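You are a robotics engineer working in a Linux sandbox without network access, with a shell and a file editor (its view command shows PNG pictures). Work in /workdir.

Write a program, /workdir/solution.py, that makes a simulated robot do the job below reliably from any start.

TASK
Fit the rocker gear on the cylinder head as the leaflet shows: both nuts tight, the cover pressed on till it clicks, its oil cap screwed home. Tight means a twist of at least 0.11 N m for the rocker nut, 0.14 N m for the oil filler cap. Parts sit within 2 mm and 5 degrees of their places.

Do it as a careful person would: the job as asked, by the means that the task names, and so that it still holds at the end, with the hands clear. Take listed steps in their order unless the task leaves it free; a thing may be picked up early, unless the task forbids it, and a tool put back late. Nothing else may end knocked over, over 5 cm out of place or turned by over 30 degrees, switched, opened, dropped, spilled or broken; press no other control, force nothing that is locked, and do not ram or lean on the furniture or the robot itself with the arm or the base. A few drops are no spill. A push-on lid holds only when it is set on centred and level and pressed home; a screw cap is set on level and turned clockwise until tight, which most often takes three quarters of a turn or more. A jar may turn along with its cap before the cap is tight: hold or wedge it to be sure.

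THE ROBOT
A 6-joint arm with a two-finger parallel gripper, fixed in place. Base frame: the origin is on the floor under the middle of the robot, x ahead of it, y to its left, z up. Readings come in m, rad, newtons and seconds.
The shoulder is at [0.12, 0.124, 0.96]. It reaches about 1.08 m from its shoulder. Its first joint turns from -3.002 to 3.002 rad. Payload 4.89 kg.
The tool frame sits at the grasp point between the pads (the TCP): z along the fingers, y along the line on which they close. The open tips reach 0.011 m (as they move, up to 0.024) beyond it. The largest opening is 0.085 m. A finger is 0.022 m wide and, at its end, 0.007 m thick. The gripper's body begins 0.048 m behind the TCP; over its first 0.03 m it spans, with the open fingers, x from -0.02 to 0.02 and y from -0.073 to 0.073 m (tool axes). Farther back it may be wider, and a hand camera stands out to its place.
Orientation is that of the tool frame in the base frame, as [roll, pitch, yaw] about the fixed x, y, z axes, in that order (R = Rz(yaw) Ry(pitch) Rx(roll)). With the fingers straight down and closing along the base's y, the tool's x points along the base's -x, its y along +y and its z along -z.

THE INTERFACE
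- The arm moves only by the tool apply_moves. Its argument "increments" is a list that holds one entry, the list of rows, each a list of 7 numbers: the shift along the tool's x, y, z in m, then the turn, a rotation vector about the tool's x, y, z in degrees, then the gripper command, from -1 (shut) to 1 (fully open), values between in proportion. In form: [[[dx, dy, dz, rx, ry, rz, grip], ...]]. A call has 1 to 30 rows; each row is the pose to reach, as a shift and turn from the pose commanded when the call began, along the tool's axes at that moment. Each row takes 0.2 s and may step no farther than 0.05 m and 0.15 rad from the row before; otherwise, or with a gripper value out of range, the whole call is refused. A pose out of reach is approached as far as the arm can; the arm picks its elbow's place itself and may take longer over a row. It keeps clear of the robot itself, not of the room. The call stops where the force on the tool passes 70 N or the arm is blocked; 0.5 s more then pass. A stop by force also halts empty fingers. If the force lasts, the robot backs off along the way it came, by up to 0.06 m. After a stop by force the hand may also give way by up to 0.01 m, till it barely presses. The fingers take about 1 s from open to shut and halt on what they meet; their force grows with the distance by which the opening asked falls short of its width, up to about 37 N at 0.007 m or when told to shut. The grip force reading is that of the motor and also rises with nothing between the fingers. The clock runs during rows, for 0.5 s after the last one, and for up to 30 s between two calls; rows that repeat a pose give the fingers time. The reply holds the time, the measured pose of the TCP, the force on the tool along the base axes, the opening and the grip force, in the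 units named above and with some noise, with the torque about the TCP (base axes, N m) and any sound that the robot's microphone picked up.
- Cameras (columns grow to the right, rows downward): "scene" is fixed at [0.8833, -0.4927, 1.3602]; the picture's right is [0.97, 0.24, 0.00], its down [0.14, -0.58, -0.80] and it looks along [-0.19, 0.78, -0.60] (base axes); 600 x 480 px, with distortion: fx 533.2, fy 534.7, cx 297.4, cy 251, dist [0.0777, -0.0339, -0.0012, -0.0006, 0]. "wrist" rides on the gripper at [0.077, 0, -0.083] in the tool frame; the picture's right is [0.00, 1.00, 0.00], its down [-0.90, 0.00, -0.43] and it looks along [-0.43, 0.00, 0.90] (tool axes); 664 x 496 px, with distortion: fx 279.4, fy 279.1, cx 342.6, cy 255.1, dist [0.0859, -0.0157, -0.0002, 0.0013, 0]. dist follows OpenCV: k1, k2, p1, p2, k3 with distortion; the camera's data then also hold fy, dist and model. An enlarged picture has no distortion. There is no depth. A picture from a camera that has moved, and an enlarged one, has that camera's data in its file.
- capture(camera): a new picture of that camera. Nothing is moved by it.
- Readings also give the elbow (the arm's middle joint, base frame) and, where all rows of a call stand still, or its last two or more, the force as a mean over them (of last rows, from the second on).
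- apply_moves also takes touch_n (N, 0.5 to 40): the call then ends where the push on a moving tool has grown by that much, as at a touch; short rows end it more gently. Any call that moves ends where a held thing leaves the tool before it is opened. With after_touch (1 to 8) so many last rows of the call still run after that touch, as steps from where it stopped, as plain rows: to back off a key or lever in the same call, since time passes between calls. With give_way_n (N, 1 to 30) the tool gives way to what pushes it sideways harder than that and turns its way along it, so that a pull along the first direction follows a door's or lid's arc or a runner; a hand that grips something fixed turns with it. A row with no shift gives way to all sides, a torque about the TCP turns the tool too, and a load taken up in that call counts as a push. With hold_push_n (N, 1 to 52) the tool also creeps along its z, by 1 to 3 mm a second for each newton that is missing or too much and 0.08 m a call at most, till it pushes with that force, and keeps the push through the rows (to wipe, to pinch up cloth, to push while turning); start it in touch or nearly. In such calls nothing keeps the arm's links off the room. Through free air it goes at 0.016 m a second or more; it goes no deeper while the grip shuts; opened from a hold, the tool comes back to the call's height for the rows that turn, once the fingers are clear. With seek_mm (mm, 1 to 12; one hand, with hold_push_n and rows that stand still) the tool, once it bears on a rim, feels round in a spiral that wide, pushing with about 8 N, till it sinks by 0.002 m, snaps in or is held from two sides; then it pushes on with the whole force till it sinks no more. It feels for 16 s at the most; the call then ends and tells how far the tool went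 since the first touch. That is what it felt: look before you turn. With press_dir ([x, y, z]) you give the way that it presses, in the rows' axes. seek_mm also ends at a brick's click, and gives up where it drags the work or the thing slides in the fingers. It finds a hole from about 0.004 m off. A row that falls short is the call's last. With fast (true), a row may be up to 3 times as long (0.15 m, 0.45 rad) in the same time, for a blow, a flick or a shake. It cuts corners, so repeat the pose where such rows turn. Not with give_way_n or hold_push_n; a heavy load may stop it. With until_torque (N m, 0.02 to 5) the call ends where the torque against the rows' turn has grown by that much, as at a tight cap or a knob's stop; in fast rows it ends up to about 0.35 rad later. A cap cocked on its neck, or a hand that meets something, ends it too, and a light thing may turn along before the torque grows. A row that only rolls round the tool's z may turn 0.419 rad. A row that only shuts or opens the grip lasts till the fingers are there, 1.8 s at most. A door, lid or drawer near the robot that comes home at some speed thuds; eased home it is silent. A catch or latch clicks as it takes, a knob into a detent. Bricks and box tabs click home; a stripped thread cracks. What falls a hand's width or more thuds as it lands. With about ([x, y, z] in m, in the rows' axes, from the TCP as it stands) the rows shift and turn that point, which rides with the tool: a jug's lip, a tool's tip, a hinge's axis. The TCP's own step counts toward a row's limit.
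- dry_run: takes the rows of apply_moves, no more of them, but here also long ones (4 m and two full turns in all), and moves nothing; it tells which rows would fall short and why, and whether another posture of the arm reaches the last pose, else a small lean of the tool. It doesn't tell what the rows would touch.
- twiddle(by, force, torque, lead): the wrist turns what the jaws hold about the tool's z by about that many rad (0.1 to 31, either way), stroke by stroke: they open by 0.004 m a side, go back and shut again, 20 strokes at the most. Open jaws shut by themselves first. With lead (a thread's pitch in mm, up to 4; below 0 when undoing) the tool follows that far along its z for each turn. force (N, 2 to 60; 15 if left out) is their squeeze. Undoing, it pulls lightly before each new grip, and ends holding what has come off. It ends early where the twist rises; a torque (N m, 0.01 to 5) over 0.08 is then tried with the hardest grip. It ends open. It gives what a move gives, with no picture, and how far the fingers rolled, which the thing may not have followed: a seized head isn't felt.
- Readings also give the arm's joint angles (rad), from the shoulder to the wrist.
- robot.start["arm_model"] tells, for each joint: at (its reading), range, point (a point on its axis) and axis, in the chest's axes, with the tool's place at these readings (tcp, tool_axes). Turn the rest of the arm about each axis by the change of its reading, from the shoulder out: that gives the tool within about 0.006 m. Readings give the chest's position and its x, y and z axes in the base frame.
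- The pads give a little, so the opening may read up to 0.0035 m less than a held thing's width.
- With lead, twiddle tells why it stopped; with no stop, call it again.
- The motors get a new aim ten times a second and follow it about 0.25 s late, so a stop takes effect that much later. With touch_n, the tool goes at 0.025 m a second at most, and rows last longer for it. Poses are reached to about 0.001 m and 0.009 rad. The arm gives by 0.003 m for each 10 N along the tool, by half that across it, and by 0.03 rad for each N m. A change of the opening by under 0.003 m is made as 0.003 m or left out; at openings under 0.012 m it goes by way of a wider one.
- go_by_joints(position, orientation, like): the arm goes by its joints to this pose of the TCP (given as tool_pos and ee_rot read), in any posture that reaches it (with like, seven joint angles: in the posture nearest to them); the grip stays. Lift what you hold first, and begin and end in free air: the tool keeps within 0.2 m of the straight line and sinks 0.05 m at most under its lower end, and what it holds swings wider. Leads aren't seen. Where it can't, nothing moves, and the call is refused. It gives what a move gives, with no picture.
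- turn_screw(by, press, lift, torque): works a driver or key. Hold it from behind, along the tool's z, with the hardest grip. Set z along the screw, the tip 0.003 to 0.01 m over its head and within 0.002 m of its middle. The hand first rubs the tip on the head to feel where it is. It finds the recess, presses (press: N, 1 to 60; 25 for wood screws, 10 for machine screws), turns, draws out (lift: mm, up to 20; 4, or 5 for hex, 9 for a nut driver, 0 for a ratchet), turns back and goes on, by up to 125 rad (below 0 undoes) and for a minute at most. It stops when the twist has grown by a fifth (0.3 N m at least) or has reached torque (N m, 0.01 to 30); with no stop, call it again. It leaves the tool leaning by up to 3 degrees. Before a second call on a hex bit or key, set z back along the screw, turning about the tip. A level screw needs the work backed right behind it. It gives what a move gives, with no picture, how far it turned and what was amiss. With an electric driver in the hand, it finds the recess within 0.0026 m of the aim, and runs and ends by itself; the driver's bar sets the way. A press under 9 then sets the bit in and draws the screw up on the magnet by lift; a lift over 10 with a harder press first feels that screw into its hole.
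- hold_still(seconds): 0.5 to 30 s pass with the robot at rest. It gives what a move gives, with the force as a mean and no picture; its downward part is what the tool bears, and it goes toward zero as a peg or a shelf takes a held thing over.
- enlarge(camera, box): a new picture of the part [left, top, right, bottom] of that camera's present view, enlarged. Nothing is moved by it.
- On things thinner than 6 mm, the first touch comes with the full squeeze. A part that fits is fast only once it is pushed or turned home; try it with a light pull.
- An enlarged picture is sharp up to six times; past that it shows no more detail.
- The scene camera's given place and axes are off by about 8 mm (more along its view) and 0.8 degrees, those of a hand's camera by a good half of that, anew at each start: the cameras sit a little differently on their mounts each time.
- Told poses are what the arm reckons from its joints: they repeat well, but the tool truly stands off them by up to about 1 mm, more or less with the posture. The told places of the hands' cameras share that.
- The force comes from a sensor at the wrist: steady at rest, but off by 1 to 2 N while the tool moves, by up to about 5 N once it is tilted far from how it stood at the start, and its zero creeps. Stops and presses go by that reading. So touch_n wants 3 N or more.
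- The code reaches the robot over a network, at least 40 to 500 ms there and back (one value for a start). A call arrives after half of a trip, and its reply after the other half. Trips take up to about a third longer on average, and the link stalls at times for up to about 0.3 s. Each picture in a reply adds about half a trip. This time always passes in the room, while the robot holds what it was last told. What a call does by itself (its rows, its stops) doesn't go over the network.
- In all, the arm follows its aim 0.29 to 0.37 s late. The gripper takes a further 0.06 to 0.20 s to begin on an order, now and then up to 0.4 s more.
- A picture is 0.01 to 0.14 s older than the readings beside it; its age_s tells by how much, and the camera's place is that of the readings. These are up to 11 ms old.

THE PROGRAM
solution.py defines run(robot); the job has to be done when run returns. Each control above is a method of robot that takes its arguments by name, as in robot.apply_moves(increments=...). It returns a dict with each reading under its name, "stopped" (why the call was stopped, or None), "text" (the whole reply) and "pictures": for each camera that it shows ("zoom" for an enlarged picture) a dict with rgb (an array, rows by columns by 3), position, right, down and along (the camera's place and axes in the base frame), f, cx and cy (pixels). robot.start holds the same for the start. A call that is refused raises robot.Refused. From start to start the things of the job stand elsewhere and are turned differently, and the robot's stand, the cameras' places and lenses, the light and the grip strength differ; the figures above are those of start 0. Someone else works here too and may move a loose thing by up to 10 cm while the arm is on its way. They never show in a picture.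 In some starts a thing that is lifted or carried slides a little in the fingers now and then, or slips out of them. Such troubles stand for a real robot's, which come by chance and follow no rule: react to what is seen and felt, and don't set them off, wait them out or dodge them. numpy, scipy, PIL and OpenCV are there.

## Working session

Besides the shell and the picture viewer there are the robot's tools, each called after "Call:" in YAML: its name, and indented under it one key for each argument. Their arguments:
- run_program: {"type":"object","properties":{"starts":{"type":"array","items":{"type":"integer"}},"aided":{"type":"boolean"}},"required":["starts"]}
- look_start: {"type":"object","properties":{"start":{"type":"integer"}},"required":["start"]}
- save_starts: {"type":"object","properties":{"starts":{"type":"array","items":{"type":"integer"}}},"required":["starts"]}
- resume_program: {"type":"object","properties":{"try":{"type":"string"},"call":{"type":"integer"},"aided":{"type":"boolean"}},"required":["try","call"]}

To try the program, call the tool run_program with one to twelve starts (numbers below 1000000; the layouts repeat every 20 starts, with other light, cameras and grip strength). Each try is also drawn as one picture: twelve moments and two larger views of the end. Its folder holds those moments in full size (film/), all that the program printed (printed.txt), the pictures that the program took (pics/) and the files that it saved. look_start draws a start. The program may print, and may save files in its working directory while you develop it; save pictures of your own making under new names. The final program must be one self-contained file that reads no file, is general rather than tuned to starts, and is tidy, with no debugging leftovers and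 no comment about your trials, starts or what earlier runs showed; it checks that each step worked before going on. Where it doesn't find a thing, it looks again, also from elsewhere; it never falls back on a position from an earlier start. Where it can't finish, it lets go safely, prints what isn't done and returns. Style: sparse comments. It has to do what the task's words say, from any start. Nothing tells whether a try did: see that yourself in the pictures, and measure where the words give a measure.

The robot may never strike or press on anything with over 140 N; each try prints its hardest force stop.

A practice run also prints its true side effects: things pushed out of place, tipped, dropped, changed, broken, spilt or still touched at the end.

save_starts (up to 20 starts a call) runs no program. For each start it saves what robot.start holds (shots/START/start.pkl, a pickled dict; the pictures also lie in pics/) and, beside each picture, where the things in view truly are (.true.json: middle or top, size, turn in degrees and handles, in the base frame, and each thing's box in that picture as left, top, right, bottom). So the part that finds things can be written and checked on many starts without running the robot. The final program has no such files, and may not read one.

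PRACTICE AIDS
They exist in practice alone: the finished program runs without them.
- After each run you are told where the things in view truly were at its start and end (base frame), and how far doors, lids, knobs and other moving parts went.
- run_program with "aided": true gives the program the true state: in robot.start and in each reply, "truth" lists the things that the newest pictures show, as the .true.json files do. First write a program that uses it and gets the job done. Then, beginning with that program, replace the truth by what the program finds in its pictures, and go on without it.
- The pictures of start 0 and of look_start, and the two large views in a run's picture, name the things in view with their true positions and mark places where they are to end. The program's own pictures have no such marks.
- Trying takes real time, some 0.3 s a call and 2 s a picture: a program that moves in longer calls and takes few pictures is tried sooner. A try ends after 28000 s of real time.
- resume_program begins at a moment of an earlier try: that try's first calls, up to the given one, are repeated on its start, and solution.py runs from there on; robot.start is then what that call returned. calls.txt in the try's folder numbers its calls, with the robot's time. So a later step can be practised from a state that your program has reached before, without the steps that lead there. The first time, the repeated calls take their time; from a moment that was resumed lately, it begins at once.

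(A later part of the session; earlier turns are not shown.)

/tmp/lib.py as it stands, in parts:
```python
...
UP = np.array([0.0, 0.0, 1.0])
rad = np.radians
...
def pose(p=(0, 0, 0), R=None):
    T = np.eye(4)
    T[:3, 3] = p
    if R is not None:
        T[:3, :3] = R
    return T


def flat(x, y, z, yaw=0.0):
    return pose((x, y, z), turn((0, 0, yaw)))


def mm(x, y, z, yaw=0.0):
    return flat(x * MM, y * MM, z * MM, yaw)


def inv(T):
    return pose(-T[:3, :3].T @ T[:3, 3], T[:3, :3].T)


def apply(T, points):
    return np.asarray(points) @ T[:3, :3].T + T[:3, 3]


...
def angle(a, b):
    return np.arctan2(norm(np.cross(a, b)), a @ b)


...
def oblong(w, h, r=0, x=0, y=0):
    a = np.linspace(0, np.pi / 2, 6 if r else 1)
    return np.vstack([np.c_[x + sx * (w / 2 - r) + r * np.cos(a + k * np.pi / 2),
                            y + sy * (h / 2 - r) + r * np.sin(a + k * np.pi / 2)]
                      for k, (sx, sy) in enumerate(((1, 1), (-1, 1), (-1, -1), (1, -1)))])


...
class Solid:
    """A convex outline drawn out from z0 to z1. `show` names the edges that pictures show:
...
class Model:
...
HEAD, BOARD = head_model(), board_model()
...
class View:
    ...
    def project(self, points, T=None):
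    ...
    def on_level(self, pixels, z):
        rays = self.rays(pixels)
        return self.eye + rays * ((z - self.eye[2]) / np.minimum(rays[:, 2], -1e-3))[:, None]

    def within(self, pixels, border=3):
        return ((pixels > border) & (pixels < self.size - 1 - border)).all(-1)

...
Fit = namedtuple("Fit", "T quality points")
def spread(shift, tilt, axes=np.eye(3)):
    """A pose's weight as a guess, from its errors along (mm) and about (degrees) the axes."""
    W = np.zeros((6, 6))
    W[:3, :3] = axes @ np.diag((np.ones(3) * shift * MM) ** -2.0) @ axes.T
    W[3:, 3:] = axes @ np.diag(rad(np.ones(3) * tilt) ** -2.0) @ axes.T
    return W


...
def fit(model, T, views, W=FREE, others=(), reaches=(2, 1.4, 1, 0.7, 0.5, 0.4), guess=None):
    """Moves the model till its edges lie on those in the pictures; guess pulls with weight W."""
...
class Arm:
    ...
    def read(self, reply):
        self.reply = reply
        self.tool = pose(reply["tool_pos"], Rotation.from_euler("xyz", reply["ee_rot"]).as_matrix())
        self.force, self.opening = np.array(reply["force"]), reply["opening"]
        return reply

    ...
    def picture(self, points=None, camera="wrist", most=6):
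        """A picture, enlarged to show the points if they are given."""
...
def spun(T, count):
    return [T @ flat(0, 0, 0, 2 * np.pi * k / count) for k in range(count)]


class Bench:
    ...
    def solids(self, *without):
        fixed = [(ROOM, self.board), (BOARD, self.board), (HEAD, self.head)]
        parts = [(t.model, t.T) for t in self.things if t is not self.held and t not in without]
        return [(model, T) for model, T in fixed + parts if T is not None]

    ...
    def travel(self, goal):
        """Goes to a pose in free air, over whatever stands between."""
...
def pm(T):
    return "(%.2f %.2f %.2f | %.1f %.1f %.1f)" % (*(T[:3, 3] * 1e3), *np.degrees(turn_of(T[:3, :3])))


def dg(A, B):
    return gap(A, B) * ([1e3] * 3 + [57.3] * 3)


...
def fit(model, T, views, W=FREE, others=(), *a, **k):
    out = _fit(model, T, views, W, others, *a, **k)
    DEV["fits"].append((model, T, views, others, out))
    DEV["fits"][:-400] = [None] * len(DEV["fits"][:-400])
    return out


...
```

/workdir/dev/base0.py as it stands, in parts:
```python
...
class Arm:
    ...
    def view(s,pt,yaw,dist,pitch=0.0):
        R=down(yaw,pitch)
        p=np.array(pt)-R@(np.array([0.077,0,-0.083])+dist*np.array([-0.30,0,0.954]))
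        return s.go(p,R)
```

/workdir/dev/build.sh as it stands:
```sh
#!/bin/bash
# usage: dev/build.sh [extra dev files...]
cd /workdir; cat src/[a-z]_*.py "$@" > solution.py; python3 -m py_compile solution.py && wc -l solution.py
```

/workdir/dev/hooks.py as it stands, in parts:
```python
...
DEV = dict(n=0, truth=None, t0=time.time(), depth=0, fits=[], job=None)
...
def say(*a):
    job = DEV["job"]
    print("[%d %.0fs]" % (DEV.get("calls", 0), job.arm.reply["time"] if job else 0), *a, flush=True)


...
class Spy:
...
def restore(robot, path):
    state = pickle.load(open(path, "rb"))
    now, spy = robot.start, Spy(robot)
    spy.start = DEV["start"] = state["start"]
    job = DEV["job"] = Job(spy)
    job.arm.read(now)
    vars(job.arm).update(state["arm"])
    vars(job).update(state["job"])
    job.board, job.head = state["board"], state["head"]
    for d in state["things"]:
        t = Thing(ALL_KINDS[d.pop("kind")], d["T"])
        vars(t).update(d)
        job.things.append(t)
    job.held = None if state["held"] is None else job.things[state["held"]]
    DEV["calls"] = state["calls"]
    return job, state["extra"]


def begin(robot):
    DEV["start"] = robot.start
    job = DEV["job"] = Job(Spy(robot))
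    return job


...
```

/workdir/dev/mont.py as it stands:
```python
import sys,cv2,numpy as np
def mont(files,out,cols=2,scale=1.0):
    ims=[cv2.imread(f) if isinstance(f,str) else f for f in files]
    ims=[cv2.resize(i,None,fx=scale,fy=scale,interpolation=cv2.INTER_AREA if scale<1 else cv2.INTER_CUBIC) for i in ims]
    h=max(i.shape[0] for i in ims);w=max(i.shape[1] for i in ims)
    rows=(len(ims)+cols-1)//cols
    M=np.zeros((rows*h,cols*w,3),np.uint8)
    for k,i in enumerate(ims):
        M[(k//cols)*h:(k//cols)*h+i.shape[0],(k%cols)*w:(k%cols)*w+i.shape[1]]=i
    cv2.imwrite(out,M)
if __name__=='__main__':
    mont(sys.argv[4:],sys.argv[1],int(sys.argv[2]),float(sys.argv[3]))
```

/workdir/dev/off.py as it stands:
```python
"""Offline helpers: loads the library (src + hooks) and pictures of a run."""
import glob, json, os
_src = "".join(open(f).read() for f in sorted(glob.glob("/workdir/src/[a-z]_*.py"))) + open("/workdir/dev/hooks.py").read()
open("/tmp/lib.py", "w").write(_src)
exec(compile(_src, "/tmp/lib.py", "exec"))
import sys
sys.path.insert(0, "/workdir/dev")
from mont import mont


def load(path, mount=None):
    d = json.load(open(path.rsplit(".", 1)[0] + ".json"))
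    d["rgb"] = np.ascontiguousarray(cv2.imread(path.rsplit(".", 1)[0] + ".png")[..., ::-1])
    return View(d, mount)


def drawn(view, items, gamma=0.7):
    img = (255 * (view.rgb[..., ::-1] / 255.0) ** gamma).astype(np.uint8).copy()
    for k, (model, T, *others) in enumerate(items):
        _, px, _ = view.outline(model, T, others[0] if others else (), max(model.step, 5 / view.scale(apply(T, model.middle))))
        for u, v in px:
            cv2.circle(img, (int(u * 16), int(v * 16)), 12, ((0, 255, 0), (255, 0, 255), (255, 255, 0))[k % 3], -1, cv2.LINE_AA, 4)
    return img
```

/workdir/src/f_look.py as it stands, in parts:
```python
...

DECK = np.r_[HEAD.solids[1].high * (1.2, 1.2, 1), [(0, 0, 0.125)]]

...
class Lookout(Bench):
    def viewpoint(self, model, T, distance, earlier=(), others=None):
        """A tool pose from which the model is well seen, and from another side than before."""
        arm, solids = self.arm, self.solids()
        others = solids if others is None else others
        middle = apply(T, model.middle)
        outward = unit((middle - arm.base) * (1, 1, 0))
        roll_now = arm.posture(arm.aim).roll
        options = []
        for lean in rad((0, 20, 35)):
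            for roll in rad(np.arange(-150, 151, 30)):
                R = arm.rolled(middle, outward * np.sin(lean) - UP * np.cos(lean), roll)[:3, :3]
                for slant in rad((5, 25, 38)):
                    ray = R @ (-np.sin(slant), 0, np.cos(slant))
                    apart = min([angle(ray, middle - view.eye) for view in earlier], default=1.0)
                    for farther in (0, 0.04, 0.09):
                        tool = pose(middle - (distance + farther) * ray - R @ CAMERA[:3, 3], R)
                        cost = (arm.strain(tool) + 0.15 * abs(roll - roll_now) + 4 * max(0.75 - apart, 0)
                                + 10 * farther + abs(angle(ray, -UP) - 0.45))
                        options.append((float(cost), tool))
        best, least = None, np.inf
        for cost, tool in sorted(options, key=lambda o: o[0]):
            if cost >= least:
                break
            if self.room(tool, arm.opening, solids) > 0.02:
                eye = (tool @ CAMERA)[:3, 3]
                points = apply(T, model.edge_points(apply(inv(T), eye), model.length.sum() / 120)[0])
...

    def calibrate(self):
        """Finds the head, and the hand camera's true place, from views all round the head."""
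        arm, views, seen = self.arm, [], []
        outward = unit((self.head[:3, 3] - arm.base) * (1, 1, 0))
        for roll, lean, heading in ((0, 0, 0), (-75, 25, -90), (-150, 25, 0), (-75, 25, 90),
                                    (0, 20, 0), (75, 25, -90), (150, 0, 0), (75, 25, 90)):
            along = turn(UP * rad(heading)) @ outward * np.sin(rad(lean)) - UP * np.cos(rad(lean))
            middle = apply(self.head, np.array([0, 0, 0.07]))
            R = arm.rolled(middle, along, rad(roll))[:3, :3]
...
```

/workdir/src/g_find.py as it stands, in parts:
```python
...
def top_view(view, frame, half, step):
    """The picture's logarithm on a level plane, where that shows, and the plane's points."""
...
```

View /tmp/m0.png

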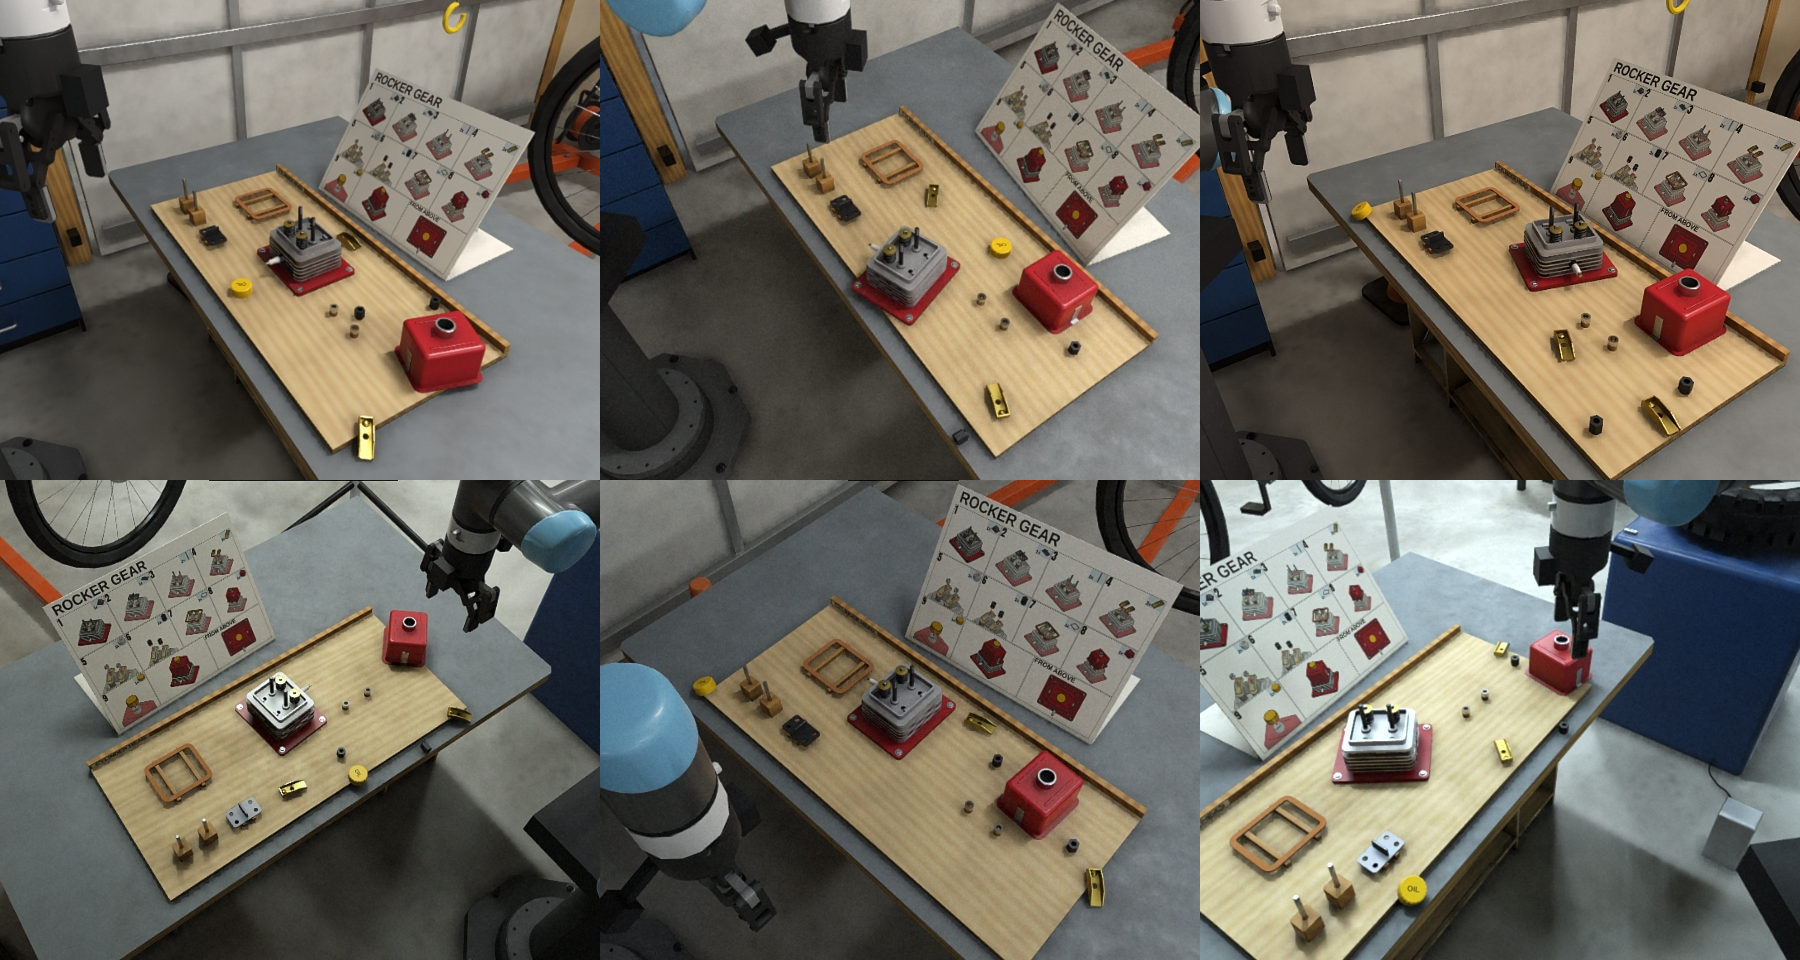

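```bash
cd /workdir; python3 dev/mont.py /tmp/m1.png 3 0.9 shots/{0,2,6,7,13,16}/pics/000_wrist.png; cat shots/0/pics/000_scene.true.json | head -c 1500
```

```text
{"time_s": 0.0, "things": [{"name": "small cylinder head", "centre": [0.701, 0.305, 0.79], "size": [0.16, 0.15, 0.116], "yaw": -45.0, "tilt": 0, "foot_top_z": [0.732, 0.848], "box": [257, 206, 355, 296]}, {"name": "pushrod guide plate", "centre": [0.506, 0.343, 0.751], "size": [0.064, 0.038, 0.019], "yaw": -45.0, "tilt": 0, "foot_top_z": [0.742, 0.761], "box": [199, 225, 227, 246]}, {"name": "pushrod", "centre": [0.41, 0.438, 0.772], "size": [0.007, 0.007, 0.08], "yaw": -45.0, "tilt": 0, "foot_top_z": [0.732, 0.812], "box": [182, 178, 188, 200]}, {"name": "rocker arm", "centre": [0.875, -0.051, 0.736], "size": [0.02, 0.054, 0.016], "yaw": 10.0, "tilt": 17, "foot_top_z": [0.72, 0.752], "box": [358, 416, 375, 460]}, {"name": "rocker pivot ball", "centre": [0.788, 0.18, 0.745], "size": [0.015, 0.015, 0.01], "yaw": -45.0, "tilt": 0, "foot_top_z": [0.74, 0.75], "box": [330, 304, 339, 313]}, {"name": "pushrod", "centre": [0.449, 0.4, 0.772], "size": [0.007, 0.007, 0.08], "yaw": -45.0, "tilt": 0, "foot_top_z": [0.732, 0.812], "box": [192, 189, 198, 211]}, {"name": "rocker arm", "centre": [0.781, 0.395, 0.74], "size": [0.02, 0.054, 0.016], "yaw": 53.0, "tilt": 0, "foot_top_z": [0.732, 0.748], "box": [336, 232, 362, 251]}, {"name": "rocker pivot ball", "centre": [0.831, 0.138, 0.745], "size": [0.015, 0.015, 0.01], "yaw": -45.0, "tilt": 0, "foot_top_z": [0.74, 0.75], "box": [350, 325, 359, 335]}, {"name": "cork cover gasket", "centre": [0.569, 0.491, 0.743], "size": [0.111, 0.097, 0.00
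```

View /tmp/m1.png

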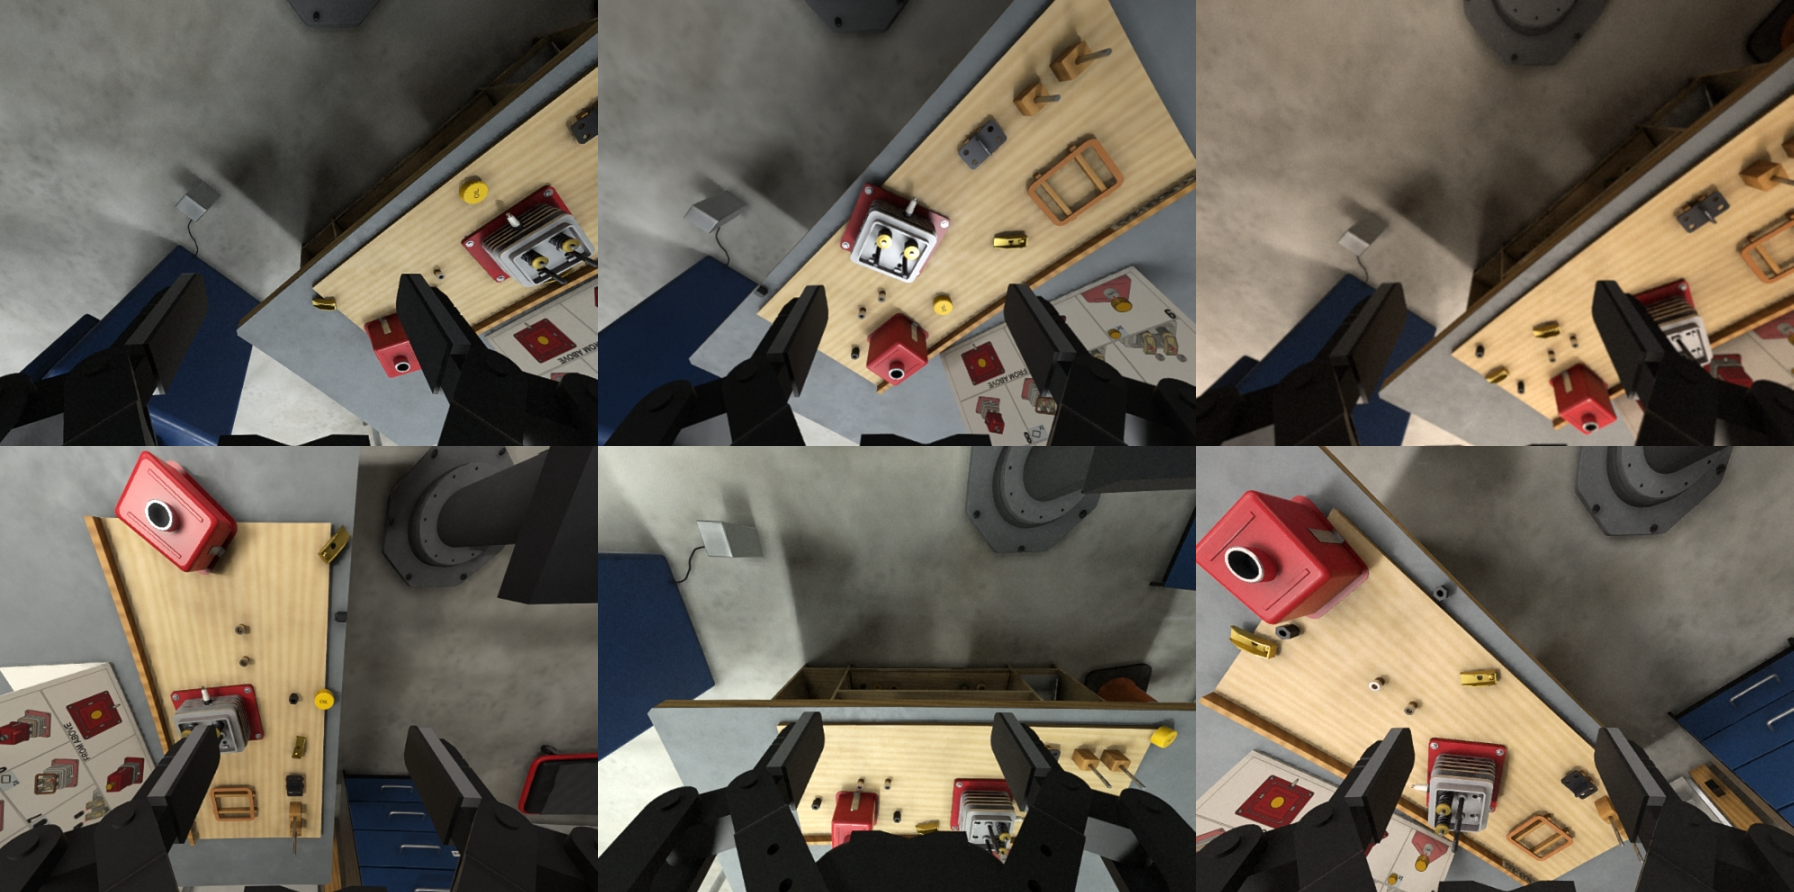

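```bash
cd /workdir; cat > /tmp/w1.py <<'EOF'
exec(open('/workdir/dev/off.py').read())
def truth_board(s):
    things=json.load(open(f'/workdir/shots/{s}/pics/000_scene.true.json'))['things']
    for t in things:
        if t['name']=='pushrod guide plate':
            c=t['centre']; return flat(c[0],c[1],0.742,rad(t['yaw']))@inv(mm(-165,-105,10))
for s in range(20):
    v=load(f'/workdir/shots/{s}/pics/000_scene.png'); B=truth_board(s)
    logs=np.log(cv2.GaussianBlur(v.rgb.astype(np.float32),(0,0),1)+8)
    if B is None: print(s,'noB'); continue
    L,shown,_=top_view(v,B,(0.34,0.14),0.01)
    w=L[shown]
    c=lambda a:np.c_[a[:,0]-a[:,2],a[:,0]-a[:,1],a[:,1]]
    print(s,'wood',np.percentile(c(w),[25,50,75],axis=0).T.ravel(),'all',np.median(c(logs.reshape(-1,3)),0), 'B',pm(B), 'eye',v.eye)
EOF
python3 /tmp/w1.py
```

```text
0 wood [0.43 0.46 0.52 0.14 0.15 0.19 4.4  5.02 5.15] all [0.09 0.03 4.8 ] B (696.92 300.57 732.00 | 0.0 0.0 -45.0) eye [ 0.88 -0.49  1.36]
1 wood [0.32 0.35 0.39 0.08 0.1  0.11 4.66 5.06 5.17] all [-0.01 -0.03  4.74] B (605.00 -330.00 732.00 | 0.0 0.0 -90.0) eye [ 0.34 -0.91  1.54]
2 wood [0.42 0.46 0.5  0.13 0.15 0.17 4.75 5.09 5.21] all [0.12 0.03 4.69] B (696.92 229.57 732.00 | 0.0 0.0 -45.0) eye [ 0.74 -0.44  1.53]
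3 wood [0.3  0.33 0.36 0.08 0.09 0.1  4.68 5.06 5.16] all [-0.03 -0.03  4.67] B (660.92 123.57 732.00 | 0.0 0.0 -45.0) eye [ 0.8  -0.61  1.49]
4 wood [0.38 0.41 0.46 0.14 0.15 0.17 4.56 4.99 5.1 ] all [0.03 0.02 4.7 ] B (696.92 159.57 732.00 | 0.0 0.0 -45.0) eye [ 1.04 -0.53  1.45]
5 wood [0.35 0.39 0.45 0.11 0.13 0.16 4.88 5.23 5.33] all [0.09 0.04 4.9 ] B (766.92 229.57 732.00 | 0.0 0.0 -45.0) eye [ 0.7  -0.38  1.61]
6 wood [0.5  0.54 0.58 0.17 0.19 0.21 4.61 5.09 5.17] all [0.19 0.08 4.74] B (696.92 159.57 732.00 | 0.0 0.0 -45.0) eye [ 0.8  -0.64  1.35]
7 wood [0.34 0.37 0.4  0.07 0.09 0.1  4.99 5.12 5.21] all [ 0.06 -0.01  4.72] B (420.00 -655.00 732.00 | -0.0 -0.0 -180.0) eye [ 0.8  -0.05  1.91]
8 wood [0.46 0.5  0.56 0.13 0.15 0.18 4.24 4.85 4.96] all [0.12 0.03 4.54] B (430.00 655.00 732.00 | 0.0 0.0 0.0) eye [1.31 0.07 1.61]
9 wood [0.44 0.48 0.52 0.14 0.16 0.18 4.76 5.04 5.14] all [0.13 0.05 4.65] B (766.92 159.57 732.00 | 0.0 0.0 -45.0) eye [ 0.9  -0.47  1.62]
10 wood [0.39 0.42 0.46 0.11 0.13 0.15 4.78 5.09 5.2 ] all [0.06 0.01 4.75] B (766.92 300.57 732.00 | 0.0 0.0 -45.0) eye [ 1.01 -0.24  1.61]
11 wood [0.44 0.48 0.63 0.14 0.16 0.26 4.34 4.95 5.12] all [0.12 0.04 4.79] B (766.92 300.57 732.00 | 0.0 0.0 -45.0) eye [ 0.99 -0.75  1.55]
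12 wood [0.39 0.43 0.49 0.12 0.13 0.17 4.87 5.26 5.34] all [0.13 0.05 4.93] B (766.92 88.57 732.00 | 0.0 0.0 -45.0) eye [ 0.87 -0.47  1.62]
13 wood [0.37 0.4  0.45 0.11 0.12 0.14 4.53 4.91 5.01] all [0.06 0.   4.69] B (705.00 -330.00 732.00 | 0.0 0.0 -90.0) eye [ 0.27 -0.72  1.65]
14 wood [0.32 0.34 0.38 0.09 0.11 0.13 4.68 5.11 5.24] all [0.03 0.01 4.52] B (380.00 705.00 732.00 | 0.0 0.0 0.0) eye [-0.18  0.06  1.4 ]
15 wood [0.39 0.42 0.48 0.12 0.14 0.17 4.32 4.92 5.05] all [0.07 0.02 4.65] B (265.57 -660.92 732.00 | -0.0 -0.0 -135.0) eye [-0.45 -0.77  1.37]
16 wood [0.19 0.22 0.26 0.02 0.02 0.04 5.17 5.37 5.43] all [-0.05 -0.06  4.94] B (618.57 -519.92 732.00 | -0.0 -0.0 -135.0) eye [0.57 0.18 1.45]
17 wood [0.37 0.4  0.46 0.11 0.13 0.16 4.7  5.09 5.19] all [0.03 0.01 4.72] B (705.00 -230.00 732.00 | 0.0 0.0 -90.0) eye [ 0.56 -0.88  1.5 ]
18 wood [0.44 0.48 0.57 0.15 0.17 0.2  4.78 5.12 5.23] all [0.14 0.06 4.79] B (660.92 194.57 732.00 | 0.0 0.0 -45.0) eye [ 0.73 -0.39  1.58]
19 wood [0.37 0.47 0.55 0.1  0.14 0.2  4.67 5.32 5.44] all [0.18 0.06 5.05] B (660.92 194.57 732.00 | 0.0 0.0 -45.0) eye [ 0.66 -0.58  1.35]
```

```bash
cd /workdir; cat > src/g_find.py <<'EOF'


# ---------------------------------------------------------------- finding

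def tints(rgb, blur=0.8):
    """Redness, yellowness and brightness, as logarithms."""
    r, g, b = np.moveaxis(np.log(cv2.GaussianBlur(rgb.astype(np.float32), (0, 0), blur) + 8), -1, 0)
    return np.stack([r - g, g - b, (r + g) / 2], -1)


def top_view(view, image, frame, half, step):
    """The image as it lies on a level plane, where that shows, and the plane's points."""
    x, y = np.meshgrid(*(np.arange(-h, h + step / 2, step) for h in half))
    points = apply(frame, np.stack([x, y, 0 * x], -1))
    pixels = view.project(points)
    shown = view.within(pixels) & ((points - view.eye) @ view.T[:3, 2] > 0.05)
    return cv2.remap(image, pixels.astype(np.float32), None, cv2.INTER_LINEAR), shown, points


def find_board(view, base):
    """The board's pose, from the oblong of its size that holds the most wood, and how well it fits."""
    tint = tints(view.rgb)
    red, yellow, light = np.moveaxis(tint - np.median(tint, (0, 1)), -1, 0)
    wood = ((yellow > 0.11) & (yellow < 0.45) & (np.abs(red - 0.5 * yellow) < 0.1) & (light > -0.6)).astype(np.uint8)
    pixel = np.unravel_index(cv2.distanceTransform(cv2.medianBlur(wood, 15), cv2.DIST_L2, 3).argmax(), wood.shape)[::-1]
    size, found = BOARD.solids[0].most[:2] * 2 / 0.008, []
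    for z in np.arange(0.5, min(1.0, view.eye[2] - 0.15), 0.02):
        centre = view.on_level([pixel], z)[0]
        votes, shown, _ = top_view(view, 2 * wood.astype(np.float32) - 1, flat(*centre), (0.8, 0.8), 0.008)
        best = -np.inf, None
        for yaw in range(0, 180, 3):
            turned = cv2.warpAffine(votes * shown, cv2.getRotationMatrix2D((100, 100), yaw, 1), votes.shape)
            inner, middle, outer = (cv2.boxFilter(turned, -1, tuple(int(s) // 2 * 2 + 1 for s in size + grow),
                                                  normalize=False, borderType=0) for grow in (-8, 0, 8))
            score = 2 * middle - outer - 0.8 * inner
            row, column = np.unravel_index(score.argmax(), score.shape)
            if score.max() > best[0]:
                best = score.max(), flat(*centre, rad(yaw)) @ flat((column - 100) * 0.008, (row - 100) * 0.008, 0)
        found.append(best)
    poses = [T for _, T in sorted(found, key=lambda f: -f[0])[:4]]
    poses = [max(spun(T, 2), key=lambda P: P[:3, 1] @ (P[:3, 3] - base)) for T in poses]
    return max((fit(BOARD, T, [view], spread(20, (1, 1, 3)), reaches=(12, 9, 6, 4, 3, 3)) for T in poses),
               key=lambda f: f.quality, default=Fit(None, 0, 0))


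class Finder(Lookout):
    pass
EOF
cat >> dev/off.py <<'EOF'


def truth_things(s):
    return json.load(open(f'/workdir/shots/{s % 20}/pics/000_scene.true.json'))['things']


def truth_board(s):
    for t in truth_things(s):
        if t['name'] == 'pushrod guide plate':
            c = t['centre']
            return flat(c[0], c[1], 0.742, rad(t['yaw'])) @ inv(mm(-165, -105, 10))
EOF
cat > /tmp/w2.py <<'EOF'
exec(open('/workdir/dev/off.py').read())
for s in range(20):
    v=load(f'/workdir/shots/{s}/pics/000_scene.png'); B=truth_board(s)
    t=time.time(); f=find_board(v,np.array([0.06,0,0.96]))
    print(s,'%.2f'%f.quality,dg(B,f.T),'%.1fs'%(time.time()-t))
EOF
python3 /tmp/w2.py
```

```text
0 0.70 [ -2.94 -12.1   -2.48  -0.26  -0.78   0.24] 1.6s
1 0.84 [-5.19 -1.54 17.24  1.03 -0.1   0.  ] 1.5s
2 0.83 [-7.82  7.14 -6.69 -0.1   0.31  0.18] 1.5s
3 0.80 [-25.14  44.43 -36.05   0.2   -0.41  -0.28] 1.5s
4 0.81 [-9.05 13.26 -5.34  0.16  0.57 -0.03] 1.5s
5 0.76 [-4.92  4.52 -1.39  0.21  0.39 -0.21] 1.5s
6 0.78 [10.76 13.32 17.46  1.02  0.23  0.12] 1.5s
7 0.79 [ -3.02 -10.6  -13.16   1.94   0.29  -0.15] 1.5s
8 0.71 [ 18.11 -19.56  18.54   0.01  -0.27  -0.36] 1.5s
9 0.83 [ -9.17 -18.64   3.54  -0.34   1.23   0.14] 1.5s
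10 0.84 [-7.97  0.47 -2.3   0.05  0.73  0.17] 1.5s
11 0.81 [ -7.09 -16.54  -8.14  -0.12   0.93   0.87] 1.5s
12 0.81 [-2.43 -3.34  6.12 -0.12  0.37  0.12] 1.5s
13 0.85 [  8.56  -3.12 -16.3    0.14   0.53   0.37] 1.5s
14 0.82 [-24.23   2.49  -5.37  -0.27   0.51   0.13] 1.5s
15 0.72 [-6.29 -4.32  5.23  0.77 -0.44 -0.59] 1.5s
16 0.77 [-5.2   5.61  9.27  0.05  0.56 -0.15] 1.5s
17 0.83 [ 2.87  2.51 13.48  1.08 -0.01 -0.01] 1.5s
18 0.85 [-32.82  -3.92  -8.21  -0.43   1.02   1.38] 1.6s
19 0.62 [-6.27 -8.69 23.55  0.53 -0.55  0.14] 1.6s
```

```bash
cd /workdir; python3 - <<'EOF'
import re
p='src/f_look.py'; s=open(p).read()
s=s.replace("def viewpoint(self, model, T, distance, earlier=(), others=None):","def viewpoint(self, model, T, distance, earlier, others, slope=0.45):")
s=s.replace("        others = solids if others is None else others\n","")
s=s.replace("rad((5, 25, 38))","rad((10, 25, 38))").replace("abs(angle(ray, -UP) - 0.45)","abs(angle(ray, -UP) - slope)")
s=s.replace('''    def calibrate(self):''','''    def overview(self, place, earlier=()):
        T = pose(np.r_[place[:2], self.board[2, 3]], self.board[:3, :3])
        self.travel(self.viewpoint(PATCH, T, 0.4, earlier, [], 0))
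        return self.arm.picture(apply(T, PATCH.corners))

    def calibrate(self):''')
s=s.replace('''DECK = np.r_''','''PATCH = Model(Solid(oblong(360, 380, 90), 0, 1, "t"))
DECK = np.r_''')
open(p,'w').write(s)
p='dev/hooks.py'; s=open(p).read()
s=s.replace('''    print("[%d %.0fs]" % (DEV.get("calls", 0), job.arm.reply["time"] if job else 0), *a, flush=True)''','''    print("[%d %.0fs]" % (DEV.get("calls", 0), job.arm.reply["time"] if job else 0), *a, flush=True, file=DEV.get("out"))''')
s=s.replace('''def begin(robot):
''','''def begin(robot):
    DEV["out"] = open("log.txt", "w")
''').replace('''    now, spy = robot.start, Spy(robot)
''','''    DEV["out"] = open("log.txt", "w")
    now, spy = robot.start, Spy(robot)
''')
open(p,'w').write(s)
EOF
cat > dev/t3.py <<'EOF'


def run(robot):
    job = begin(robot)
    arm = job.arm
    f = find_board(arm.scene_lens, arm.base)
    job.board = f.T
    say("board", pm(f.T), f.quality)
    views = [job.overview(apply(job.board, (x, -0.02, 0))) for x in (-0.28, 0, 0.28)]
    for v in views:
        say(pm(v.tool), v.f)
    pickle.dump(dict(board=f.T, views=[dict(rgb=v.rgb, told=v.told, f=v.f, c=v.c, dist=v.dist, tool=v.tool) for v in views]), open("survey.pkl", "wb"))
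EOF
dev/build.sh dev/hooks.py dev/t3.py
```

```text
1427 solution.py
```

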